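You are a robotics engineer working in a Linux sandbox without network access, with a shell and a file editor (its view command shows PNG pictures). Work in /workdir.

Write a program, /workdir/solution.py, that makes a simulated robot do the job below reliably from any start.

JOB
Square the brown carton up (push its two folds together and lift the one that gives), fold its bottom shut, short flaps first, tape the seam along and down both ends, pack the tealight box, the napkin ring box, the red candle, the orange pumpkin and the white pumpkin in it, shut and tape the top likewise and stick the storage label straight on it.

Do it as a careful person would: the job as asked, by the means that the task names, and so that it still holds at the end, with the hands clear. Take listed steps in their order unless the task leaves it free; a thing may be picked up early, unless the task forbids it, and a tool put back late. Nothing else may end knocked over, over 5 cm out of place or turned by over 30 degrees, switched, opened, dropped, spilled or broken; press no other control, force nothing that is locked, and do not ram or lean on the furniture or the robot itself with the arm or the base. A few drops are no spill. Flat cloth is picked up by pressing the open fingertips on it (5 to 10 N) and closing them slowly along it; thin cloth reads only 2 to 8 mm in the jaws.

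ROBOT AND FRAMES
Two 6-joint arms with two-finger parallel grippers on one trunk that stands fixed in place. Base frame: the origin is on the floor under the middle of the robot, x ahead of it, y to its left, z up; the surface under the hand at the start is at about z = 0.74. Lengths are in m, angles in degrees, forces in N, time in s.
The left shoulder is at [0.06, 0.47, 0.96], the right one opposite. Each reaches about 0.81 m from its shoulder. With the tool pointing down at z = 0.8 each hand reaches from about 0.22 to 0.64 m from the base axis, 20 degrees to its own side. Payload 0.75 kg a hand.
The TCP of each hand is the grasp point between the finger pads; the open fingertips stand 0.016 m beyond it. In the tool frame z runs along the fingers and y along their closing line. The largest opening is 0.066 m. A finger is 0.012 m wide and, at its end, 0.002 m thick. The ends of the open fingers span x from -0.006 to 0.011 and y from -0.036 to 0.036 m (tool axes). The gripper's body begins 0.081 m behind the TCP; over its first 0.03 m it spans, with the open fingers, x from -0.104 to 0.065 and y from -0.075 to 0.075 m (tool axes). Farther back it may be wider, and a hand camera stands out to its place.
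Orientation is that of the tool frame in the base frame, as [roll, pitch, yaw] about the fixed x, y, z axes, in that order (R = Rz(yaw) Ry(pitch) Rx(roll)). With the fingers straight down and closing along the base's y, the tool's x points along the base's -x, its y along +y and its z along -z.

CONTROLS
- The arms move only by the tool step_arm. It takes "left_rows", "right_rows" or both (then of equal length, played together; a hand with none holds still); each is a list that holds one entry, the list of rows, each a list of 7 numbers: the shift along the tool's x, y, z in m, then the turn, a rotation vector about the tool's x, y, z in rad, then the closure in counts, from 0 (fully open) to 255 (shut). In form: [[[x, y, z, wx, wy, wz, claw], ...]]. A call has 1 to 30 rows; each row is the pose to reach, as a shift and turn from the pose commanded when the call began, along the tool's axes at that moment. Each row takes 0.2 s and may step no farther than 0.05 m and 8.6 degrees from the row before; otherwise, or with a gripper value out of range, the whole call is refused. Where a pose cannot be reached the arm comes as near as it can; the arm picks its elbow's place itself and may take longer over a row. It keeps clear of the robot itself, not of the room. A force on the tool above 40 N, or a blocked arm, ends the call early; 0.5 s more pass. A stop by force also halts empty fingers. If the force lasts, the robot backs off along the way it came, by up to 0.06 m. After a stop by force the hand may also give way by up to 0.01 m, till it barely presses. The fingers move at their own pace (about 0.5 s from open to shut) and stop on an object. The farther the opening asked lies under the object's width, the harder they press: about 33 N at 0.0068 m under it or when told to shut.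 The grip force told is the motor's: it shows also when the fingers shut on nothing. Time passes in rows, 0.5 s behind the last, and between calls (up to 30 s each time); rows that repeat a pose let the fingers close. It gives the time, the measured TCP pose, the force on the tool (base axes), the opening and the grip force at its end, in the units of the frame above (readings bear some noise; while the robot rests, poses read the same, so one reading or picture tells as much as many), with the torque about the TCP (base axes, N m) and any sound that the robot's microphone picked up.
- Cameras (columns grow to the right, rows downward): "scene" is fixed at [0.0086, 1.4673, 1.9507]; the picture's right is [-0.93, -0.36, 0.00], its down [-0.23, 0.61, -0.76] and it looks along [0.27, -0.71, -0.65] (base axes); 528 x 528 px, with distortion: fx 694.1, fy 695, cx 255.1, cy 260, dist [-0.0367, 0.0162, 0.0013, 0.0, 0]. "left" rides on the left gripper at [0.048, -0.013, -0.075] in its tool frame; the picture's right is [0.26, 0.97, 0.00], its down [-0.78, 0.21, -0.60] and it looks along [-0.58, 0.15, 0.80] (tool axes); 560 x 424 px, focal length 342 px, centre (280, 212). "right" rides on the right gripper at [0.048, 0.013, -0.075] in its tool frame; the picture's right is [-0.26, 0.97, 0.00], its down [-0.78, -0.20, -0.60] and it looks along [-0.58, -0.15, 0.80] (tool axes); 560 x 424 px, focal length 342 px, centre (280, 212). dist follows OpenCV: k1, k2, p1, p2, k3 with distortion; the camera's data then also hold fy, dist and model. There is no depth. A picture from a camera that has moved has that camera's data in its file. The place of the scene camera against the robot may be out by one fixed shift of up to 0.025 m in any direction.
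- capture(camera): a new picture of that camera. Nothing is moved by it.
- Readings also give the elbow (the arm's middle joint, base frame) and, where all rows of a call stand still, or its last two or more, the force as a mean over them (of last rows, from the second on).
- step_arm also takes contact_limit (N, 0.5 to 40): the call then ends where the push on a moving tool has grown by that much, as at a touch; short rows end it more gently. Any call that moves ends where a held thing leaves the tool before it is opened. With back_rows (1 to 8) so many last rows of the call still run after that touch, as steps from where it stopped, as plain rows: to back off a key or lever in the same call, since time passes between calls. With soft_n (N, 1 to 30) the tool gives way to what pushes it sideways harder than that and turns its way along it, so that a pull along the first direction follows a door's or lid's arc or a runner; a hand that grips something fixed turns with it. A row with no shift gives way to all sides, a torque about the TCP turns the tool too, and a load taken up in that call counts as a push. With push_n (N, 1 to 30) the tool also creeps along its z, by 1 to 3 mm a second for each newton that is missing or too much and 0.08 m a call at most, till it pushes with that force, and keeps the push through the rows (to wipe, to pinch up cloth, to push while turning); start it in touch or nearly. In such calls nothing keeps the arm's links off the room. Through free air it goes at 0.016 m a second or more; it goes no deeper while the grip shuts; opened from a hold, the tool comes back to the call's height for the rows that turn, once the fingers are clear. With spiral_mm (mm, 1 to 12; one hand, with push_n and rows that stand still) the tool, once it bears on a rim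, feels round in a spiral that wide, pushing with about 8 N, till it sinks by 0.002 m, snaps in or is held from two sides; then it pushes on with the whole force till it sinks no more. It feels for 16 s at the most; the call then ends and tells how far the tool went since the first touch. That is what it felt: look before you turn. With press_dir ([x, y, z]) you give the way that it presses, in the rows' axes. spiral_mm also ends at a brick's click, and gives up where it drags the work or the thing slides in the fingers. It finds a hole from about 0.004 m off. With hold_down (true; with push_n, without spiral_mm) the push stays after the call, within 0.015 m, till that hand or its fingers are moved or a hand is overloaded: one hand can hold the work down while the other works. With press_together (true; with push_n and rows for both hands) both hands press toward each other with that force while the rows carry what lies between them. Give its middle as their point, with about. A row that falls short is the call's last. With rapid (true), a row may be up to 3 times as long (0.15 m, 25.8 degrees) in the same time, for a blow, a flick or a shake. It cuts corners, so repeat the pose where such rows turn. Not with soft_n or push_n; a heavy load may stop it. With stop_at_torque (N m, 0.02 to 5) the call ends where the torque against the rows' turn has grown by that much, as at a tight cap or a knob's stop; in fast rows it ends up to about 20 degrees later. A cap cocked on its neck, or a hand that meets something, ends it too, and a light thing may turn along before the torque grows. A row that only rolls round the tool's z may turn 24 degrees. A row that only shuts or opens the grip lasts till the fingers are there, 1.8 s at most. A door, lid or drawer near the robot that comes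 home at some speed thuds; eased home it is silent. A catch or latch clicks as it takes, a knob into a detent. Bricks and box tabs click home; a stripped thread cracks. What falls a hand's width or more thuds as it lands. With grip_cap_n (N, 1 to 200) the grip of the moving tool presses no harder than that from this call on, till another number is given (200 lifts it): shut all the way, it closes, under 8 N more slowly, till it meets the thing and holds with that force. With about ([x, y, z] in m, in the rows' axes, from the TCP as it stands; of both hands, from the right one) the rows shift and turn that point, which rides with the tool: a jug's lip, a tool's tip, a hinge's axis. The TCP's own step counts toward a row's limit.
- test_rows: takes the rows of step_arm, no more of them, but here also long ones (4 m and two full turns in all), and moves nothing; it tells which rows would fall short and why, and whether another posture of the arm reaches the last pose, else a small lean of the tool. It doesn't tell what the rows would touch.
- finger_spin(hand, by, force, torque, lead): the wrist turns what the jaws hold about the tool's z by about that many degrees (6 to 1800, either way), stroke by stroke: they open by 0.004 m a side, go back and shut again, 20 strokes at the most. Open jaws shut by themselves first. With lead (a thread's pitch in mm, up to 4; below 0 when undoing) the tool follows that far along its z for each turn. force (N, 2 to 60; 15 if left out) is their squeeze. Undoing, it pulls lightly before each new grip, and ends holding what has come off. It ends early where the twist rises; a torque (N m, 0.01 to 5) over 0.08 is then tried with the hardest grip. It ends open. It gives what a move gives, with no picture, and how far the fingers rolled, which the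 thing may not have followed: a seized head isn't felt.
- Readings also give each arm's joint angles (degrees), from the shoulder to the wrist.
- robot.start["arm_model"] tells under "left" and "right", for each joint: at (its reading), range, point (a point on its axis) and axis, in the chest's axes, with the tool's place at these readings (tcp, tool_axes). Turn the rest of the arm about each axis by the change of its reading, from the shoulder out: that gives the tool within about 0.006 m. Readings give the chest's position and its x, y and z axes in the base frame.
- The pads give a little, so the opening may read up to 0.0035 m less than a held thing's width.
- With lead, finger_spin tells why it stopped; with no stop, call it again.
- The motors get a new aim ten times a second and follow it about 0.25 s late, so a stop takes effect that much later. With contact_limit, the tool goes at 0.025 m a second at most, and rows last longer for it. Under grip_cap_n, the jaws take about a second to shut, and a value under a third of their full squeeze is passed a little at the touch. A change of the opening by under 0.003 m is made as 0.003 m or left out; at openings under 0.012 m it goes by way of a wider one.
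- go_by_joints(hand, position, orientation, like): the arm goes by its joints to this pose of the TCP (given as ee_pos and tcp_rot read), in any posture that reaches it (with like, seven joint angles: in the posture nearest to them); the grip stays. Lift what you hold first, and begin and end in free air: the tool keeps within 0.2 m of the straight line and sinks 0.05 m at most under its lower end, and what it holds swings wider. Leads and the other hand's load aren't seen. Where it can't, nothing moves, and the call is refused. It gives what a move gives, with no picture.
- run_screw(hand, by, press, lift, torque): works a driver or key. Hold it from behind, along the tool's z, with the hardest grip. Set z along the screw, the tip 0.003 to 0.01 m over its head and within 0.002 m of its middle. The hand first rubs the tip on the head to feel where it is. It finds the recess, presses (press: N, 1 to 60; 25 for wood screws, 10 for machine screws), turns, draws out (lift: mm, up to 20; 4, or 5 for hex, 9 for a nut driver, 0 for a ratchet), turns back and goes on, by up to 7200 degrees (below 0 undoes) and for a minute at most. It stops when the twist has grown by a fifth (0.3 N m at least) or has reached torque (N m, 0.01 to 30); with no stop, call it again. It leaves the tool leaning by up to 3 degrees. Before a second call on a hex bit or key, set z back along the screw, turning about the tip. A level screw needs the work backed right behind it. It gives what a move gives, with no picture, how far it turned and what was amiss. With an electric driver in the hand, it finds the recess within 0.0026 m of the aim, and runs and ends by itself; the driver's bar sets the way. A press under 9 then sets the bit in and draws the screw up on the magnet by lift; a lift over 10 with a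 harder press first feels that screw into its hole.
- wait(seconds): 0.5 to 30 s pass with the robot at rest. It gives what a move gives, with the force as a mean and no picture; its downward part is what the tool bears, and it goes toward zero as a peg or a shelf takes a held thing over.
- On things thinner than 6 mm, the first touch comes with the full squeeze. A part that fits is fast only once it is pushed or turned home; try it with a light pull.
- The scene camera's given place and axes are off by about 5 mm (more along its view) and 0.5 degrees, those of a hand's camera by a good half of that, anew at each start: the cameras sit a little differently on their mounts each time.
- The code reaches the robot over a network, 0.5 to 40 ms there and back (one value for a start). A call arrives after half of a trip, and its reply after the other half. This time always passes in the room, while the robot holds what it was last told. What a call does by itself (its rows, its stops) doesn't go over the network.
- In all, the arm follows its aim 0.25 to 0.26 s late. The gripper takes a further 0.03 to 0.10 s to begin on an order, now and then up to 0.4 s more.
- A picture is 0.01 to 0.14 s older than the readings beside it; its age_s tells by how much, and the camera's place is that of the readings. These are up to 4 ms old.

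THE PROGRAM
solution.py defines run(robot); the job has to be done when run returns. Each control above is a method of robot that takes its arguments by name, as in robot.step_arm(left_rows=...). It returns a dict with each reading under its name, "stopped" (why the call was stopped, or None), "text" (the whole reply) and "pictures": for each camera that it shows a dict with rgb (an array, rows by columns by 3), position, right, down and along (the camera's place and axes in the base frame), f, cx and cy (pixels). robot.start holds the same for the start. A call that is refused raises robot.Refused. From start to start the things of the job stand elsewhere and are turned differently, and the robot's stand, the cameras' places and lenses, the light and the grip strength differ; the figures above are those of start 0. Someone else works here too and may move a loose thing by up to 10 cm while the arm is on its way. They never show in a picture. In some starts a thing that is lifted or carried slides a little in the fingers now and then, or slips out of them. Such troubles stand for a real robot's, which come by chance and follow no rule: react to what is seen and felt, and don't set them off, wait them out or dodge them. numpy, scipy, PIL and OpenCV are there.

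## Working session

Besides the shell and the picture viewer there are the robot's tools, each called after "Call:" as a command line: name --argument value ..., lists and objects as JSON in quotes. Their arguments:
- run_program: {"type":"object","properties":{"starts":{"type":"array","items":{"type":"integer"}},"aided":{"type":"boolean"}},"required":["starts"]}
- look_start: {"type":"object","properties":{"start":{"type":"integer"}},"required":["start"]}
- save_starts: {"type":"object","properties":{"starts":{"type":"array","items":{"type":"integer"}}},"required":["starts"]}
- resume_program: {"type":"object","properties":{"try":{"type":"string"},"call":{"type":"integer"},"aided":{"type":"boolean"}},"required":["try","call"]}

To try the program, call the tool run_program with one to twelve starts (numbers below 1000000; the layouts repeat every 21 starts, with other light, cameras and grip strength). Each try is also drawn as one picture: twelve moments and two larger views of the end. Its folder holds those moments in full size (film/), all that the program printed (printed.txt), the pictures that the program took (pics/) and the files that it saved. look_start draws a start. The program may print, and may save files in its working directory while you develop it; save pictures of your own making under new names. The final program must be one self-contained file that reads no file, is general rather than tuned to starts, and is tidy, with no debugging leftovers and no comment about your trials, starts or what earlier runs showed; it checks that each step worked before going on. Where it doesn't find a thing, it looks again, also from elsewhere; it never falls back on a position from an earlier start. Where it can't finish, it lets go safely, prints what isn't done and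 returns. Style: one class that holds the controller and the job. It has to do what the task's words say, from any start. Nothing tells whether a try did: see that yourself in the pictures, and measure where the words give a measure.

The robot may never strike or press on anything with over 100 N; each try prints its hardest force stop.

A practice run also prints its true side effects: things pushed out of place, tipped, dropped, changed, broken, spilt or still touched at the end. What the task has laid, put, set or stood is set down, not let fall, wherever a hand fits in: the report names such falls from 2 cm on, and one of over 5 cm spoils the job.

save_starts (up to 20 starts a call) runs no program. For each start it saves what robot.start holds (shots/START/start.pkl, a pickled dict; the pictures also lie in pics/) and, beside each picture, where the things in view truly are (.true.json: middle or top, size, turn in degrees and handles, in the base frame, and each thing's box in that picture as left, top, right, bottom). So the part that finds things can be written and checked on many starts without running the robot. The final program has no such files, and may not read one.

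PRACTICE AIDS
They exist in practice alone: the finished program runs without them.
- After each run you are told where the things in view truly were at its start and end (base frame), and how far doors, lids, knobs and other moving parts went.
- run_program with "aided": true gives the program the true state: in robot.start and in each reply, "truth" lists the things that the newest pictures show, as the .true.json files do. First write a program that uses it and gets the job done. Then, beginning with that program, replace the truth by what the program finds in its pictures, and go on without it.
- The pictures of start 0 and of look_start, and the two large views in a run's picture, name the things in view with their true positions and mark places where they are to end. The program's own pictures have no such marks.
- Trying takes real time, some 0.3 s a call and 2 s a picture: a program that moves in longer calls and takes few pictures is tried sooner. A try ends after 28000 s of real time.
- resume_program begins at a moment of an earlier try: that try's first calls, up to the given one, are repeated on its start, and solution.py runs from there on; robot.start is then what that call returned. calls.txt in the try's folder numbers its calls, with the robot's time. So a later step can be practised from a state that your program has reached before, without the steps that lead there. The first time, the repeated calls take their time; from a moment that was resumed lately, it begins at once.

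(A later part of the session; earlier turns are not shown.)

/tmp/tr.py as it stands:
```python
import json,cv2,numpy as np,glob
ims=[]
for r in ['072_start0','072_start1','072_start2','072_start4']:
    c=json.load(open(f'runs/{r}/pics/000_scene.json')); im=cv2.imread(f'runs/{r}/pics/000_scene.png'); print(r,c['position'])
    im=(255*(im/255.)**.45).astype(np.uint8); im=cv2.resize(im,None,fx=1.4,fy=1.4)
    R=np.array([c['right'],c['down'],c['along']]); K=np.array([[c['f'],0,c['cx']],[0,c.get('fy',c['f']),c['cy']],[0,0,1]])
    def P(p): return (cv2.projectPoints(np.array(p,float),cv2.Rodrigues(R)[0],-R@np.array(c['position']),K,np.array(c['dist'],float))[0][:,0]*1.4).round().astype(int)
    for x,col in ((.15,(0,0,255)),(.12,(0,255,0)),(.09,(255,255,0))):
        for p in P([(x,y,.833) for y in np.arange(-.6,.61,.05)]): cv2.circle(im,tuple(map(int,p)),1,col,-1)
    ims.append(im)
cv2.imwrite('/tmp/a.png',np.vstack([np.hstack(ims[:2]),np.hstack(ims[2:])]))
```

Call:
run_program --starts '[101,102,103,104,105,106,107,108,109,121]'

```text
start 101: the program ran to its end; ended at 1357 s after 823 calls; force stops 0; side effects: none; picture: runs/122_start101/film.png
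truly, at the start (base frame, m): brown carton middle [0.414, 0.062, 0.742], turned -96.0 degrees; tealight box middle [0.466, 0.255, 0.758], turned 103.0 degrees; brown carton inside top [0.365, 0.068, 0.828], turned -96.0 degrees; napkin ring box middle [0.37, 0.392, 0.76], turned -96.0 degrees; red candle middle [0.509, 0.5, 0.761], turned 37.0 degrees; orange pumpkin middle [0.675, 0.176, 0.762], turned -17.0 degrees; white pumpkin middle [0.611, 0.39, 0.762], turned -118.0 degrees; storage label middle [0.668, -0.324, 0.815], turned -88.0 degrees; brown carton back bottom flap middle [0.297, -0.096, 0.752], turned to 0.0 degrees (shut 90.0, open 0.0); brown carton left bottom flap middle [0.324, 0.108, 0.749], turned to 0.0 degrees (shut 90.0, open 0.0); brown carton back wall middle [0.395, -0.107, 0.752], turned to 178.0 degrees (shut 90.0, open 0.0); brown carton front bottom flap middle [0.316, 0.073, 0.742], turned to 0.0 degrees (shut 90.0, open 0.0); brown carton left wall middle [0.418, 0.097, 0.749], turned to 2.0 degrees (shut 90.0, open 0.0); brown carton back top flap middle [0.493, -0.118, 0.752], turned to 0.0 degrees (shut 90.0, open 0.0); brown carton left top flap middle [0.512, 0.086, 0.749], turned to 0.0 degrees (shut 90.0, open 0.0); brown carton front top flap middle [0.512, 0.051, 0.742], turned to 0.0 degrees (shut 90.0, open 0.0)
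truly, at the end (base frame, m): brown carton middle [0.506, -0.09, 0.797], turned -66.0 degrees; storage label middle [0.468, -0.107, 0.855], turned 24.0 degrees; red tape gun middle [0.419, -0.39, 0.769], turned -4.0 degrees; brown carton right top flap middle [0.458, -0.2, 0.849], turned to 90.0 degrees (shut 90.0, open 0.0); brown carton back top flap middle [0.389, -0.147, 0.853], turned to 90.2 degrees (shut 90.0, open 0.0); brown carton right wall middle [0.477, -0.239, 0.797], turned to 87.9 degrees (shut 90.0, open 0.0); brown carton back wall middle [0.349, -0.164, 0.797], turned to 92.1 degrees (shut 90.0, open 0.0); brown carton front top flap middle [0.467, -0.107, 0.853], turned to 90.3 degrees (shut 90.0, open 0.0); brown carton left top flap middle [0.398, -0.054, 0.849], turned to 90.0 degrees (shut 90.0, open 0.0)
truly, parts that move: brown carton back bottom flap turns from 90 (shut) to 0 (open) degrees: 0 at the start, -0.6 to 90.3 on the way, 90 at the end; brown carton left bottom flap turns from 90 (shut) to 0 (open) degrees: 0 at the start, 0 to 130.5 on the way, 89.7 at the end; brown carton back wall turns from 90 (shut) to 0 (open) degrees: 178 at the start, 45.1 to 178 on the way, 92.1 at the end; brown carton front bottom flap turns from 90 (shut) to 0 (open) degrees: 0 at the start, 0 to 90.3 on the way, 90 at the end; brown carton left wall turns from 90 (shut) to 0 (open) degrees: 2 at the start, 2 to 134.9 on the way, 87.9 at the end; brown carton back top flap turns from 90 (shut) to 0 (open) degrees: 0 at the start, -2.5 to 90.3 on the way, 90.2 at the end; brown carton left top flap turns from 90 (shut) to 0 (open) degrees: 0 at the start, 0 to 128 on the way, 90 at the end; brown carton front top flap turns from 90 (shut) to 0 (open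) degrees: 0 at the start, -0.1 to 90.3 on the way, 90.3 at the end
The carton is packed, taped and labelled.

start 102: the program ran to its end; ended at 1424 s after 809 calls; force stops 0; side effects: none; picture: runs/122_start102/film.png
truly, at the start (base frame, m): brown carton middle [0.398, -0.046, 0.742], turned -104.0 degrees; tealight box middle [0.356, 0.177, 0.758], turned 37.0 degrees; brown carton inside top [0.35, -0.035, 0.828], turned -104.0 degrees; napkin ring box middle [0.453, 0.341, 0.76], turned -84.0 degrees; red candle middle [0.476, 0.241, 0.761], turned -172.0 degrees; orange pumpkin middle [0.558, 0.249, 0.762], turned -95.0 degrees; white pumpkin middle [0.376, 0.356, 0.762], turned -83.0 degrees; storage label middle [0.668, -0.372, 0.815], turned -96.0 degrees; brown carton back wall middle [0.358, -0.211, 0.752], turned to 178.0 degrees (shut 90.0, open 0.0); brown carton back bottom flap middle [0.262, -0.188, 0.752], turned to 0.0 degrees (shut 90.0, open 0.0); brown carton front bottom flap middle [0.302, -0.023, 0.742], turned to 0.0 degrees (shut 90.0, open 0.0); brown carton left wall middle [0.407, -0.012, 0.749], turned to 2.0 degrees (shut 90.0, open 0.0); brown carton left bottom flap middle [0.314, 0.01, 0.749], turned to 0.0 degrees (shut 90.0, open 0.0); brown carton right wall middle [0.35, -0.246, 0.745], turned to 2.0 degrees (shut 90.0, open 0.0); brown carton back top flap middle [0.455, -0.235, 0.752], turned to 0.0 degrees (shut 90.0, open 0.0); brown carton front top flap middle [0.494, -0.07, 0.742], turned to 0.0 degrees (shut 90.0, open 0.0)
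truly, at the end (base frame, m): brown carton middle [0.43, 0.005, 0.797], turned -56.0 degrees; storage label middle [0.395, -0.02, 0.855], turned 34.0 degrees; red tape gun middle [0.449, -0.498, 0.769], turned -13.0 degrees; brown carton right top flap middle [0.403, -0.111, 0.849], turned to 90.0 degrees (shut 90.0, open 0.0); brown carton right wall middle [0.429, -0.146, 0.797], turned to 88.6 degrees (shut 90.0, open 0.0); brown carton back top flap middle [0.325, -0.072, 0.853], turned to 90.1 degrees (shut 90.0, open 0.0); brown carton back wall middle [0.289, -0.096, 0.797], turned to 91.4 degrees (shut 90.0, open 0.0)
truly, parts that move: brown carton back wall turns from 90 (shut) to 0 (open) degrees: 178 at the start, 45.1 to 178 on the way, 91.4 at the end; brown carton back bottom flap turns from 90 (shut) to 0 (open) degrees: 0 at the start, -0.1 to 90.3 on the way, 90 at the end; brown carton front bottom flap turns from 90 (shut) to 0 (open) degrees: 0 at the start, 0 to 90.3 on the way, 90 at the end; brown carton left wall turns from 90 (shut) to 0 (open) degrees: 2 at the start, 2 to 134.9 on the way, 88.6 at the end; brown carton left bottom flap turns from 90 (shut) to 0 (open) degrees: 0 at the start, 0 to 130.7 on the way, 89.7 at the end; brown carton right wall turns from 90 (shut) to 0 (open) degrees: 2 at the start, 2 to 134.9 on the way, 88.6 at the end; brown carton back top flap turns from 90 (shut) to 0 (open) degrees: 0 at the start, -2.5 to 90.3 on the way, 90.1 at the end; brown carton front top flap turns from 90 (shut) to 0 (open) degrees: 0 at the start, -0.3 to 90.3 on the way, 90.3 at the end
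Trouble: a move fell short: stopped in row 19 (right hand): the held thing left the tool; the commanded pose is now the measured one.
The carton is packed, taped and labelled.

start 103: the program ran to its end; ended at 1380 s after 800 calls; force stops 0; side effects: none; picture: runs/122_start103/film.png
truly, at the start (base frame, m): tealight box middle [0.639, 0.381, 0.758], turned 123.0 degrees; brown carton inside top [0.374, 0.066, 0.828], turned -87.0 degrees; napkin ring box middle [0.513, 0.346, 0.76], turned 27.0 degrees; red candle middle [0.371, 0.531, 0.761], turned 119.0 degrees; orange pumpkin middle [0.372, 0.278, 0.762], turned 177.0 degrees; white pumpkin middle [0.349, 0.398, 0.762], turned -99.0 degrees; storage label middle [0.674, -0.357, 0.815], turned -110.0 degrees; brown carton back bottom flap middle [0.334, -0.106, 0.752], turned to 0.0 degrees (shut 90.0, open 0.0); brown carton back wall middle [0.433, -0.101, 0.752], turned to 178.0 degrees (shut 90.0, open 0.0); brown carton right bottom flap middle [0.34, -0.141, 0.745], turned to -0.0 degrees (shut 90.0, open 0.0); brown carton front bottom flap middle [0.325, 0.063, 0.742], turned to 0.0 degrees (shut 90.0, open 0.0); brown carton left bottom flap middle [0.327, 0.099, 0.749], turned to 0.0 degrees (shut 90.0, open 0.0); brown carton left wall middle [0.422, 0.104, 0.749], turned to 2.0 degrees (shut 90.0, open 0.0); brown carton back top flap middle [0.532, -0.096, 0.752], turned to 0.0 degrees (shut 90.0, open 0.0); brown carton front top flap middle [0.523, 0.074, 0.742], turned to 0.0 degrees (shut 90.0, open 0.0); brown carton left top flap middle [0.517, 0.109, 0.749], turned to 0.0 degrees (shut 90.0, open 0.0)
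truly, at the end (base frame, m): brown carton middle [0.448, 0.025, 0.797], turned -51.0 degrees; storage label middle [0.415, -0.003, 0.855], turned 38.0 degrees; red tape gun middle [0.444, -0.322, 0.769], turned 6.0 degrees; brown carton right top flap middle [0.429, -0.091, 0.849], turned to 90.0 degrees (shut 90.0, open 0.0); brown carton right wall middle [0.457, -0.125, 0.797], turned to 89.3 degrees (shut 90.0, open 0.0); brown carton back top flap middle [0.347, -0.058, 0.853], turned to 90.2 degrees (shut 90.0, open 0.0); brown carton back wall middle [0.313, -0.084, 0.797], turned to 90.7 degrees (shut 90.0, open 0.0); brown carton left top flap middle [0.332, 0.032, 0.849], turned to 90.0 degrees (shut 90.0, open 0.0); brown carton left wall middle [0.305, 0.066, 0.797], turned to 89.3 degrees (shut 90.0, open 0.0)
truly, parts that move: brown carton back bottom flap turns from 90 (shut) to 0 (open) degrees: 0 at the start, 0 to 90.3 on the way, 90 at the end; brown carton back wall turns from 90 (shut) to 0 (open) degrees: 178 at the start, 45 to 178 on the way, 90.7 at the end; brown carton right bottom flap turns from 90 (shut) to 0 (open) degrees: -0 at the start, -0 to 130.4 on the way, 89.7 at the end; brown carton front bottom flap turns from 90 (shut) to 0 (open) degrees: 0 at the start, 0 to 90.3 on the way, 90 at the end; brown carton left bottom flap turns from 90 (shut) to 0 (open) degrees: 0 at the start, 0 to 133.1 on the way, 89.7 at the end; brown carton left wall turns from 90 (shut) to 0 (open) degrees: 2 at the start, 2 to 135 on the way, 89.3 at the end; brown carton back top flap turns from 90 (shut) to 0 (open) degrees: 0 at the start, -2.5 to 90.3 on the way, 90.2 at the end; brown carton front top flap turns from 90 (shut) to 0 (open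) degrees: 0 at the start, 0 to 90.3 on the way, 90.3 at the end
Trouble: a move fell short: stopped in row 1 (left hand): the held thing left the tool; the commanded pose is now the measured one.
The carton is packed, taped and labelled.

start 104: the program ran to its end; ended at 1297 s after 773 calls; force stops 0; side effects: none; picture: runs/122_start104/film.png
truly, at the start (base frame, m): brown carton middle [0.45, 0.135, 0.742], turned -90.0 degrees; tealight box middle [0.621, 0.337, 0.758], turned -147.0 degrees; brown carton inside top [0.4, 0.135, 0.828], turned -90.0 degrees; napkin ring box middle [0.518, 0.45, 0.76], turned 21.0 degrees; red candle middle [0.526, 0.321, 0.761], turned 33.0 degrees; orange pumpkin middle [0.339, 0.296, 0.762], turned 121.0 degrees; white pumpkin middle [0.316, 0.523, 0.762], turned -29.0 degrees; storage label middle [0.675, -0.29, 0.815], turned -90.0 degrees; brown carton back bottom flap middle [0.351, -0.035, 0.752], turned to 0.0 degrees (shut 90.0, open 0.0); brown carton front bottom flap middle [0.351, 0.135, 0.742], turned to 0.0 degrees (shut 90.0, open 0.0); brown carton back wall middle [0.45, -0.035, 0.752], turned to 178.0 degrees (shut 90.0, open 0.0); brown carton left bottom flap middle [0.355, 0.17, 0.749], turned to 0.0 degrees (shut 90.0, open 0.0); brown carton left wall middle [0.45, 0.17, 0.749], turned to 2.0 degrees (shut 90.0, open 0.0); brown carton back top flap middle [0.549, -0.035, 0.752], turned to 0.0 degrees (shut 90.0, open 0.0); brown carton front top flap middle [0.549, 0.135, 0.742], turned to 0.0 degrees (shut 90.0, open 0.0); brown carton left top flap middle [0.545, 0.17, 0.749], turned to 0.0 degrees (shut 90.0, open 0.0)
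truly, at the end (base frame, m): brown carton middle [0.449, 0.024, 0.797], turned -52.0 degrees; storage label middle [0.416, -0.003, 0.855], turned 38.0 degrees; red tape gun middle [0.426, -0.312, 0.769], turned 10.0 degrees; brown carton right top flap middle [0.429, -0.092, 0.849], turned to 90.0 degrees (shut 90.0, open 0.0); brown carton right wall middle [0.455, -0.126, 0.797], turned to 89.8 degrees (shut 90.0, open 0.0); brown carton back top flap middle [0.346, -0.057, 0.853], turned to 90.1 degrees (shut 90.0, open 0.0); brown carton back wall middle [0.312, -0.084, 0.797], turned to 90.2 degrees (shut 90.0, open 0.0); brown carton left top flap middle [0.332, 0.032, 0.849], turned to 90.0 degrees (shut 90.0, open 0.0); brown carton left wall middle [0.305, 0.066, 0.797], turned to 89.8 degrees (shut 90.0, open 0.0)
truly, parts that move: brown carton back bottom flap turns from 90 (shut) to 0 (open) degrees: 0 at the start, 0 to 90.3 on the way, 90 at the end; brown carton front bottom flap turns from 90 (shut) to 0 (open) degrees: 0 at the start, 0 to 90.3 on the way, 90 at the end; brown carton back wall turns from 90 (shut) to 0 (open) degrees: 178 at the start, 45 to 178 on the way, 90.2 at the end; brown carton left bottom flap turns from 90 (shut) to 0 (open) degrees: 0 at the start, 0 to 118.7 on the way, 89.7 at the end; brown carton left wall turns from 90 (shut) to 0 (open) degrees: 2 at the start, 2 to 135 on the way, 89.8 at the end; brown carton back top flap turns from 90 (shut) to 0 (open) degrees: 0 at the start, -2.4 to 90.3 on the way, 90.1 at the end; brown carton front top flap turns from 90 (shut) to 0 (open) degrees: 0 at the start, 0 to 90.3 on the way, 90.3 at the end; brown carton left top flap turns from 90 (shut) to 0 (open) degrees: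 0 at the start, 0 to 125.9 on the way, 90 at the end
The carton is packed, taped and labelled.

start 105: the program ran to its end; ended at 1523 s after 907 calls; force stops 1, the hardest at 40 N; side effects: none; picture: runs/122_start105/film.png
truly, at the start (base frame, m): brown carton middle [0.428, 0.234, 0.742], turned -93.0 degrees; tealight box middle [0.667, 0.209, 0.758], turned 122.0 degrees; brown carton inside top [0.378, 0.236, 0.828], turned -93.0 degrees; napkin ring box middle [0.525, 0.462, 0.76], turned 131.0 degrees; red candle middle [0.642, 0.417, 0.761], turned 70.0 degrees; orange pumpkin middle [0.35, 0.408, 0.762], turned -89.0 degrees; white pumpkin middle [0.343, 0.518, 0.762], turned -148.0 degrees; storage label middle [0.709, -0.256, 0.815], turned -104.0 degrees; brown carton back bottom flap middle [0.321, 0.069, 0.752], turned to 0.0 degrees (shut 90.0, open 0.0); brown carton back wall middle [0.42, 0.064, 0.752], turned to 178.0 degrees (shut 90.0, open 0.0); brown carton back top flap middle [0.519, 0.059, 0.752], turned to 0.0 degrees (shut 90.0, open 0.0); brown carton front bottom flap middle [0.329, 0.238, 0.742], turned to 0.0 degrees (shut 90.0, open 0.0); brown carton left bottom flap middle [0.335, 0.273, 0.749], turned to 0.0 degrees (shut 90.0, open 0.0); brown carton left wall middle [0.429, 0.269, 0.749], turned to 2.0 degrees (shut 90.0, open 0.0); brown carton front top flap middle [0.527, 0.229, 0.742], turned to 0.0 degrees (shut 90.0, open 0.0); brown carton left top flap middle [0.524, 0.264, 0.749], turned to 0.0 degrees (shut 90.0, open 0.0)
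truly, at the end (base frame, m): brown carton middle [0.449, 0.027, 0.797], turned -53.0 degrees; storage label middle [0.414, -0.001, 0.855], turned 36.0 degrees; red tape gun middle [0.483, -0.249, 0.769], turned 10.0 degrees; brown carton right top flap middle [0.427, -0.091, 0.849], turned to 90.0 degrees (shut 90.0, open 0.0); brown carton right wall middle [0.454, -0.125, 0.797], turned to 87.8 degrees (shut 90.0, open 0.0); brown carton back top flap middle [0.348, -0.056, 0.853], turned to 90.2 degrees (shut 90.0, open 0.0); brown carton back wall middle [0.314, -0.082, 0.797], turned to 92.2 degrees (shut 90.0, open 0.0); brown carton left top flap middle [0.335, 0.037, 0.849], turned to 90.0 degrees (shut 90.0, open 0.0); brown carton left wall middle [0.308, 0.07, 0.797], turned to 87.8 degrees (shut 90.0, open 0.0)
truly, parts that move: brown carton back bottom flap turns from 90 (shut) to 0 (open) degrees: 0 at the start, -0.4 to 90.3 on the way, 90 at the end; brown carton back wall turns from 90 (shut) to 0 (open) degrees: 178 at the start, 45.9 to 178 on the way, 92.2 at the end; brown carton back top flap turns from 90 (shut) to 0 (open) degrees: 0 at the start, -2.5 to 90.3 on the way, 90.2 at the end; brown carton front bottom flap turns from 90 (shut) to 0 (open) degrees: 0 at the start, 0 to 90.3 on the way, 90 at the end; brown carton left bottom flap turns from 90 (shut) to 0 (open) degrees: 0 at the start, 0 to 131.2 on the way, 89.7 at the end; brown carton left wall turns from 90 (shut) to 0 (open) degrees: 2 at the start, 2 to 134.1 on the way, 87.8 at the end; brown carton front top flap turns from 90 (shut) to 0 (open) degrees: 0 at the start, -0.5 to 90.3 on the way, 90.3 at the end; brown carton left top flap turns from 90 (shut) to 0 (open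) degrees: 0 at the start, -0.1 to 131.5 on the way, 90 at the end
Trouble: a move fell short: stopped in row 9 (right hand): the held thing left the tool; the commanded pose is now the measured one.
The carton is packed, taped and labelled.

start 106: the program ran to its end; ended at 1315 s after 783 calls; force stops 0; side effects: none; picture: runs/122_start106/film.png
truly, at the start (base frame, m): brown carton middle [0.45, 0.085, 0.742], turned -90.0 degrees; tealight box middle [0.555, 0.48, 0.758], turned -160.0 degrees; brown carton inside top [0.4, 0.085, 0.828], turned -90.0 degrees; napkin ring box middle [0.46, 0.36, 0.76], turned 80.0 degrees; red candle middle [0.641, 0.157, 0.761], turned 159.0 degrees; orange pumpkin middle [0.371, 0.466, 0.762], turned -78.0 degrees; white pumpkin middle [0.514, 0.253, 0.762], turned 175.0 degrees; storage label middle [0.675, -0.34, 0.815], turned -90.0 degrees; brown carton back bottom flap middle [0.351, -0.085, 0.752], turned to 0.0 degrees (shut 90.0, open 0.0); brown carton front bottom flap middle [0.351, 0.085, 0.742], turned to 0.0 degrees (shut 90.0, open 0.0); brown carton back wall middle [0.45, -0.085, 0.752], turned to 178.0 degrees (shut 90.0, open 0.0); brown carton left bottom flap middle [0.355, 0.12, 0.749], turned to 0.0 degrees (shut 90.0, open 0.0); brown carton left wall middle [0.45, 0.12, 0.749], turned to 2.0 degrees (shut 90.0, open 0.0); brown carton back top flap middle [0.549, -0.085, 0.752], turned to 0.0 degrees (shut 90.0, open 0.0); brown carton front top flap middle [0.549, 0.085, 0.742], turned to 0.0 degrees (shut 90.0, open 0.0); brown carton left top flap middle [0.545, 0.12, 0.749], turned to 0.0 degrees (shut 90.0, open 0.0)
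truly, at the end (base frame, m): brown carton middle [0.443, 0.02, 0.797], turned -52.0 degrees; storage label middle [0.41, -0.006, 0.855], turned 38.0 degrees; red tape gun middle [0.425, -0.359, 0.769], turned 15.0 degrees; brown carton right top flap middle [0.424, -0.097, 0.849], turned to 90.0 degrees (shut 90.0, open 0.0); brown carton right wall middle [0.451, -0.13, 0.797], turned to 88.7 degrees (shut 90.0, open 0.0); brown carton back top flap middle [0.342, -0.063, 0.853], turned to 90.2 degrees (shut 90.0, open 0.0); brown carton back wall middle [0.308, -0.09, 0.797], turned to 91.3 degrees (shut 90.0, open 0.0); brown carton left top flap middle [0.328, 0.028, 0.849], turned to 90.0 degrees (shut 90.0, open 0.0); brown carton left wall middle [0.3, 0.061, 0.797], turned to 88.7 degrees (shut 90.0, open 0.0)
truly, parts that move: brown carton back bottom flap turns from 90 (shut) to 0 (open) degrees: 0 at the start, -0.1 to 90.3 on the way, 90 at the end; brown carton front bottom flap turns from 90 (shut) to 0 (open) degrees: 0 at the start, 0 to 90.3 on the way, 90 at the end; brown carton back wall turns from 90 (shut) to 0 (open) degrees: 178 at the start, 45 to 178 on the way, 91.3 at the end; brown carton left bottom flap turns from 90 (shut) to 0 (open) degrees: 0 at the start, 0 to 128 on the way, 89.7 at the end; brown carton left wall turns from 90 (shut) to 0 (open) degrees: 2 at the start, 2 to 135 on the way, 88.7 at the end; brown carton back top flap turns from 90 (shut) to 0 (open) degrees: 0 at the start, -2.6 to 90.3 on the way, 90.2 at the end; brown carton front top flap turns from 90 (shut) to 0 (open) degrees: 0 at the start, 0 to 90.3 on the way, 90.3 at the end; brown carton left top flap turns from 90 (shut) to 0 (open) degrees: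 0 at the start, 0 to 126.8 on the way, 90 at the end
The carton is packed, taped and labelled.

start 107: the program ran to its end; ended at 1397 s after 806 calls; force stops 0; side effects: none; picture: runs/122_start107/film.png
truly, at the start (base frame, m): brown carton middle [0.5, -0.015, 0.742], turned -90.0 degrees; tealight box middle [0.458, 0.287, 0.758], turned 24.0 degrees; brown carton inside top [0.45, -0.015, 0.828], turned -90.0 degrees; napkin ring box middle [0.707, 0.177, 0.76], turned -99.0 degrees; red candle middle [0.455, 0.159, 0.761], turned -153.0 degrees; orange pumpkin middle [0.454, 0.38, 0.762], turned 103.0 degrees; white pumpkin middle [0.367, 0.191, 0.762], turned 41.0 degrees; storage label middle [0.725, -0.44, 0.815], turned -90.0 degrees; brown carton back bottom flap middle [0.401, -0.185, 0.752], turned to 0.0 degrees (shut 90.0, open 0.0); brown carton front bottom flap middle [0.401, -0.015, 0.742], turned to 0.0 degrees (shut 90.0, open 0.0); brown carton left bottom flap middle [0.405, 0.02, 0.749], turned to 0.0 degrees (shut 90.0, open 0.0); brown carton right bottom flap middle [0.405, -0.22, 0.745], turned to -0.0 degrees (shut 90.0, open 0.0); brown carton left wall middle [0.5, 0.02, 0.749], turned to 2.0 degrees (shut 90.0, open 0.0); brown carton back wall middle [0.5, -0.185, 0.752], turned to 178.0 degrees (shut 90.0, open 0.0); brown carton right wall middle [0.5, -0.22, 0.745], turned to 2.0 degrees (shut 90.0, open 0.0); brown carton left top flap middle [0.595, 0.02, 0.749], turned to 0.0 degrees (shut 90.0, open 0.0)
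truly, at the end (base frame, m): brown carton middle [0.472, 0.017, 0.797], turned -55.0 degrees; storage label middle [0.432, -0.009, 0.855], turned 36.0 degrees; red tape gun middle [0.479, -0.457, 0.769], turned 12.0 degrees; brown carton right top flap middle [0.447, -0.099, 0.849], turned to 90.0 degrees (shut 90.0, open 0.0); brown carton right wall middle [0.473, -0.134, 0.797], turned to 89.2 degrees (shut 90.0, open 0.0); brown carton back top flap middle [0.367, -0.061, 0.853], turned to 90.2 degrees (shut 90.0, open 0.0); brown carton back wall middle [0.332, -0.086, 0.797], turned to 90.8 degrees (shut 90.0, open 0.0); brown carton left wall middle [0.331, 0.065, 0.797], turned to 89.2 degrees (shut 90.0, open 0.0); brown carton left top flap middle [0.357, 0.03, 0.849], turned to 90.0 degrees (shut 90.0, open 0.0)
truly, parts that move: brown carton back bottom flap turns from 90 (shut) to 0 (open) degrees: 0 at the start, -1.1 to 90.3 on the way, 90 at the end; brown carton front bottom flap turns from 90 (shut) to 0 (open) degrees: 0 at the start, 0 to 90.3 on the way, 90 at the end; brown carton left bottom flap turns from 90 (shut) to 0 (open) degrees: 0 at the start, 0 to 134.3 on the way, 89.7 at the end; brown carton right bottom flap turns from 90 (shut) to 0 (open) degrees: -0 at the start, -0 to 131.6 on the way, 89.7 at the end; brown carton left wall turns from 90 (shut) to 0 (open) degrees: 2 at the start, 2 to 135 on the way, 89.2 at the end; brown carton back wall turns from 90 (shut) to 0 (open) degrees: 178 at the start, 45 to 178 on the way, 90.8 at the end; brown carton right wall turns from 90 (shut) to 0 (open) degrees: 2 at the start, 2 to 135 on the way, 89.2 at the end; brown carton left top flap turns from 90 (shut) to 0 (open) degrees: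 0 at the start, 0 to 132.8 on the way, 90 at the end
The carton is packed, taped and labelled.

start 108: the program ran to its end; ended at 1792 s after 1027 calls; force stops 1, the hardest at 45 N; side effects: none; picture: runs/122_start108/film.png
truly, at the start (base frame, m): brown carton middle [0.466, -0.002, 0.742], turned -89.0 degrees; tealight box middle [0.663, 0.127, 0.758], turned 75.0 degrees; brown carton inside top [0.416, -0.003, 0.828], turned -89.0 degrees; napkin ring box middle [0.313, 0.279, 0.76], turned -95.0 degrees; red candle middle [0.636, 0.271, 0.761], turned -51.0 degrees; orange pumpkin middle [0.439, 0.178, 0.762], turned 4.0 degrees; white pumpkin middle [0.523, 0.253, 0.762], turned 107.0 degrees; storage label middle [0.777, -0.422, 0.815], turned -63.0 degrees; brown carton back bottom flap middle [0.371, -0.173, 0.752], turned to 0.0 degrees (shut 90.0, open 0.0); brown carton left bottom flap middle [0.37, 0.032, 0.749], turned to 0.0 degrees (shut 90.0, open 0.0); brown carton front bottom flap middle [0.367, -0.004, 0.742], turned to 0.0 degrees (shut 90.0, open 0.0); brown carton left wall middle [0.465, 0.034, 0.749], turned to 2.0 degrees (shut 90.0, open 0.0); brown carton right bottom flap middle [0.375, -0.208, 0.745], turned to -0.0 degrees (shut 90.0, open 0.0); brown carton back wall middle [0.47, -0.171, 0.752], turned to 178.0 degrees (shut 90.0, open 0.0); brown carton right wall middle [0.47, -0.207, 0.745], turned to 2.0 degrees (shut 90.0, open 0.0); brown carton left top flap middle [0.56, 0.036, 0.749], turned to 0.0 degrees (shut 90.0, open 0.0)
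truly, at the end (base frame, m): brown carton middle [0.445, 0.023, 0.797], turned -53.0 degrees; storage label middle [0.411, -0.006, 0.855], turned 37.0 degrees; red tape gun middle [0.438, -0.394, 0.769], turned 10.0 degrees; brown carton right top flap middle [0.424, -0.093, 0.849], turned to 90.0 degrees (shut 90.0, open 0.0); brown carton right wall middle [0.45, -0.127, 0.797], turned to 89.4 degrees (shut 90.0, open 0.0); brown carton back top flap middle [0.342, -0.057, 0.853], turned to 90.2 degrees (shut 90.0, open 0.0); brown carton back wall middle [0.308, -0.084, 0.797], turned to 90.6 degrees (shut 90.0, open 0.0); brown carton left top flap middle [0.329, 0.032, 0.849], turned to 90.0 degrees (shut 90.0, open 0.0); brown carton left wall middle [0.302, 0.066, 0.797], turned to 89.4 degrees (shut 90.0, open 0.0)
truly, parts that move: brown carton back bottom flap turns from 90 (shut) to 0 (open) degrees: 0 at the start, 0 to 90.3 on the way, 90 at the end; brown carton left bottom flap turns from 90 (shut) to 0 (open) degrees: 0 at the start, 0 to 128.2 on the way, 89.7 at the end; brown carton front bottom flap turns from 90 (shut) to 0 (open) degrees: 0 at the start, 0 to 90.3 on the way, 90 at the end; brown carton left wall turns from 90 (shut) to 0 (open) degrees: 2 at the start, 2 to 134.8 on the way, 89.4 at the end; brown carton right bottom flap turns from 90 (shut) to 0 (open) degrees: -0 at the start, -0 to 126 on the way, 89.7 at the end; brown carton back wall turns from 90 (shut) to 0 (open) degrees: 178 at the start, 45.2 to 178 on the way, 90.6 at the end; brown carton right wall turns from 90 (shut) to 0 (open) degrees: 2 at the start, 2 to 134.8 on the way, 89.4 at the end; brown carton left top flap turns from 90 (shut) to 0 (open) degrees: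 0 at the start, 0 to 131.1 on the way, 90 at the end
Trouble: a move fell short: stopped in row 12 (right hand): the held thing left the tool; the commanded pose is now the measured one.
Trouble: a move fell short: stopped in row 5 (right hand): the held thing left the tool; the commanded pose is now the measured one.
The carton is packed, taped and labelled.

start 109: the program ran to its end; ended at 1321 s after 806 calls; force stops 0; side effects: none; picture: runs/122_start109/film.png
truly, at the start (base frame, m): brown carton middle [0.326, 0.064, 0.742], turned -86.0 degrees; tealight box middle [0.476, 0.435, 0.758], turned 132.0 degrees; brown carton inside top [0.277, 0.06, 0.828], turned -86.0 degrees; napkin ring box middle [0.307, 0.352, 0.76], turned 16.0 degrees; red candle middle [0.655, 0.123, 0.761], turned 97.0 degrees; orange pumpkin middle [0.438, 0.31, 0.762], turned 76.0 degrees; white pumpkin middle [0.571, 0.2, 0.762], turned 41.0 degrees; storage label middle [0.646, -0.39, 0.815], turned -91.0 degrees; brown carton back wall middle [0.34, -0.105, 0.752], turned to 178.0 degrees (shut 90.0, open 0.0); brown carton back top flap middle [0.438, -0.097, 0.752], turned to 0.0 degrees (shut 90.0, open 0.0); brown carton left wall middle [0.324, 0.099, 0.749], turned to 2.0 degrees (shut 90.0, open 0.0); brown carton back bottom flap middle [0.241, -0.113, 0.752], turned to 0.0 degrees (shut 90.0, open 0.0); brown carton front top flap middle [0.425, 0.072, 0.742], turned to 0.0 degrees (shut 90.0, open 0.0); brown carton left top flap middle [0.418, 0.107, 0.749], turned to 0.0 degrees (shut 90.0, open 0.0); brown carton front bottom flap middle [0.228, 0.057, 0.742], turned to 0.0 degrees (shut 90.0, open 0.0); brown carton left bottom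 flap middle [0.229, 0.092, 0.749], turned to 0.0 degrees (shut 90.0, open 0.0)
truly, at the end (base frame, m): brown carton middle [0.432, 0.025, 0.797], turned -52.0 degrees; storage label middle [0.4, -0.002, 0.855], turned 38.0 degrees; red tape gun middle [0.4, -0.349, 0.769], turned 14.0 degrees; brown carton right top flap middle [0.413, -0.093, 0.849], turned to 90.0 degrees (shut 90.0, open 0.0); brown carton right wall middle [0.44, -0.126, 0.797], turned to 88.4 degrees (shut 90.0, open 0.0); brown carton back top flap middle [0.332, -0.06, 0.853], turned to 90.2 degrees (shut 90.0, open 0.0); brown carton back wall middle [0.298, -0.086, 0.797], turned to 91.6 degrees (shut 90.0, open 0.0); brown carton left top flap middle [0.317, 0.032, 0.849], turned to 90.0 degrees (shut 90.0, open 0.0); label feeder middle [0.672, -0.39, 0.777], turned -91.0 degrees; brown carton left wall middle [0.289, 0.065, 0.797], turned to 88.4 degrees (shut 90.0, open 0.0)
truly, parts that move: brown carton back wall turns from 90 (shut) to 0 (open) degrees: 178 at the start, 47.2 to 178 on the way, 91.6 at the end; brown carton back top flap turns from 90 (shut) to 0 (open) degrees: 0 at the start, -2.6 to 90.3 on the way, 90.2 at the end; brown carton left wall turns from 90 (shut) to 0 (open) degrees: 2 at the start, 2 to 132.8 on the way, 88.4 at the end; brown carton back bottom flap turns from 90 (shut) to 0 (open) degrees: 0 at the start, 0 to 90.3 on the way, 90 at the end; brown carton front top flap turns from 90 (shut) to 0 (open) degrees: 0 at the start, 0 to 90.3 on the way, 90.3 at the end; brown carton left top flap turns from 90 (shut) to 0 (open) degrees: 0 at the start, 0 to 128.8 on the way, 90 at the end; brown carton front bottom flap turns from 90 (shut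) to 0 (open) degrees: 0 at the start, 0 to 90.3 on the way, 90 at the end; brown carton left bottom flap turns from 90 (shut) to 0 (open) degrees: 0 at the start, 0 to 127.8 on the way, 89.7 at the end
The carton is packed, taped and labelled.

start 121: the program ran to its end; ended at 1138 s after 594 calls; force stops 0; side effects: none; picture: runs/122_start121/film.png
truly, at the start (base frame, m): brown carton middle [0.334, 0.22, 0.742], turned -90.0 degrees; tealight box middle [0.561, -0.016, 0.758], turned -138.0 degrees; brown carton inside top [0.285, 0.22, 0.828], turned -90.0 degrees; napkin ring box middle [0.564, 0.511, 0.76], turned 162.0 degrees; red candle middle [0.63, 0.305, 0.761], turned 127.0 degrees; orange pumpkin middle [0.373, 0.469, 0.762], turned -108.0 degrees; white pumpkin middle [0.544, 0.411, 0.762], turned 179.0 degrees; storage label middle [0.665, -0.176, 0.815], turned -82.0 degrees; brown carton back wall middle [0.335, 0.05, 0.752], turned to 178.0 degrees (shut 90.0, open 0.0); brown carton back bottom flap middle [0.236, 0.05, 0.752], turned to 0.0 degrees (shut 90.0, open 0.0); brown carton back top flap middle [0.434, 0.051, 0.752], turned to 0.0 degrees (shut 90.0, open 0.0); red tape gun middle [0.407, -0.166, 0.769], turned 2.0 degrees; brown carton left wall middle [0.334, 0.255, 0.749], turned to 2.0 degrees (shut 90.0, open 0.0); brown carton front bottom flap middle [0.236, 0.219, 0.742], turned to 0.0 degrees (shut 90.0, open 0.0); brown carton left top flap middle [0.429, 0.255, 0.749], turned to 0.0 degrees (shut 90.0, open 0.0); brown carton left bottom flap middle [0.239, 0.255, 0.749], turned to 0.0 degrees (shut 90.0, open 0.0)
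truly, at the end (base frame, m): brown carton middle [0.271, -0.031, 0.881], turned -50.0 degrees; tealight box middle [0.549, 0.207, 0.758], turned 150.0 degrees; brown carton inside top [0.338, 0.024, 0.931], turned -50.0 degrees; napkin ring box middle [0.564, 0.511, 0.76], turned 162.0 degrees; red candle middle [0.63, 0.305, 0.761], turned 127.0 degrees; orange pumpkin middle [0.373, 0.469, 0.762], turned -108.0 degrees; white pumpkin middle [0.544, 0.411, 0.762], turned 179.0 degrees; storage label middle [0.665, -0.176, 0.815], turned -82.0 degrees; brown carton left wall middle [0.262, 0.116, 0.881], turned to 87.7 degrees (shut 90.0, open 0.0); brown carton left bottom flap middle [0.289, 0.081, 0.933], turned to 90.0 degrees (shut 90.0, open 0.0); brown carton back bottom flap middle [0.375, 0.047, 0.937], turned to 90.3 degrees (shut 90.0, open 0.0); brown carton back wall middle [0.409, 0.074, 0.881], turned to 92.3 degrees (shut 90.0, open 0.0); brown carton right wall middle [0.417, -0.072, 0.881], turned to 87.7 degrees (shut 90.0, open 0.0); brown carton left top flap middle [0.262, 0.116, 0.787], turned to -0.0 degrees (shut 90.0, open 0.0); red tape gun middle [0.488, -0.187, 0.769], turned -5.0 degrees; brown carton front bottom flap middle [0.304, -0.004, 0.937], turned to 90.2 degrees (shut 90.0, open 0.0)
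truly, parts that move: brown carton back wall turns from 90 (shut) to 0 (open) degrees: 178 at the start, 46.1 to 178 on the way, 92.3 at the end; brown carton back bottom flap turns from 90 (shut) to 0 (open) degrees: 0 at the start, 0 to 90.3 on the way, 90.3 at the end; brown carton back top flap turns from 90 (shut) to 0 (open) degrees: 0 at the start, -0.2 to 1.3 on the way, 1.2 at the end; brown carton left wall turns from 90 (shut) to 0 (open) degrees: 2 at the start, 2 to 133.9 on the way, 87.7 at the end; brown carton front bottom flap turns from 90 (shut) to 0 (open) degrees: 0 at the start, 0 to 90.3 on the way, 90.2 at the end; brown carton left top flap turns from 90 (shut) to 0 (open) degrees: 0 at the start, 0 to 0 on the way, -0 at the end; brown carton left bottom flap turns from 90 (shut) to 0 (open) degrees: 0 at the start, 0 to 129.3 on the way, 90 at the end; brown carton front top flap turns from 90 (shut) to 0 (open) degrees: 0 at the start, 0 to 1.9 on the way, 0.5 at the end
Trouble: a move fell short: stopped in row 4 (right hand): the arm was blocked; the commanded pose is now the measured one.
Trouble: a move fell short: stopped in row 1 (right hand): the arm was blocked; the commanded pose is now the measured one.
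Trouble: a move fell short: stopped in row 2 (right hand): the arm was blocked; the commanded pose is now the measured one.
Trouble: a move fell short: stopped in row 1 (right hand): the arm was blocked; the commanded pose is now the measured one.
Trouble: a move fell short: stopped in row 4 (right hand): the arm was blocked; the commanded pose is now the measured one.
Trouble: a move fell short: stopped in row 1 (right hand): the arm was blocked; the commanded pose is now the measured one.
Trouble: a move fell short: stopped in row 1 (right hand): the arm was blocked; the commanded pose is now the measured one.
Trouble: a move fell short: stopped in row 1 (right hand): the arm was blocked; the commanded pose is now the measured one.
Trouble: a move fell short: stopped in row 1 (right hand): the arm was blocked; the commanded pose is now the measured one.
Trouble: a move fell short: stopped in row 4 (right hand): the arm was blocked; the commanded pose is now the measured one.
Trouble: a move fell short: stopped in row 1 (right hand): the held thing left the tool; the commanded pose is now the measured one.
Not done: tape the bottom; lay it down; set it upright; pack the tealight box; pack the napkin ring box; pack the red candle; pack the orange pumpkin; pack the white pumpkin; fold the top's short flaps; fold the top's long flaps; tape the top; lay the label on; press the label on; bring the hands clear; put the tape gun back.
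```

```bash
cd /workdir; ls runs/122_start121; ls runs/122_start121/pics | wc -l; cat dev/tr.py; sed -n 1,5p runs/122_start121/calls.txt | cut -c1-300; grep -n -i "blocked\|left the" runs/122_start121/calls.txt | cut -c1-250
```

```text
calls.txt
film
film.png
pics
printed.txt
solution.py
158
"""tr.py RUN_startK... : where recover() ran in a final run"""
import sys,glob,os
for run in sys.argv[1:]:
    L=[l.split() for l in open(f'/workdir/runs/{run}/calls.txt')]; k=[l[3][0] for l in L]; t=[float(l[1]) for l in L]
    for i in range(3,len(L)):
        if k[i]=='w' and k[i-1]==k[i-2]=='g' and 2.9<t[i]-t[i-1]<3.6:
            print(run,'call',L[i][0],'t',t[i],''.join(k[max(0,i-45):i])+'|'+''.join(k[i:i+60]),[round(t[j]-t[j-1],1) for j in range(i-9,i-3)])
1 1.2 s go_by_joints
2 2.8 s go_by_joints
3 3.5 s step_arm
4 4.5 s wait
5 4.5 s capture
```

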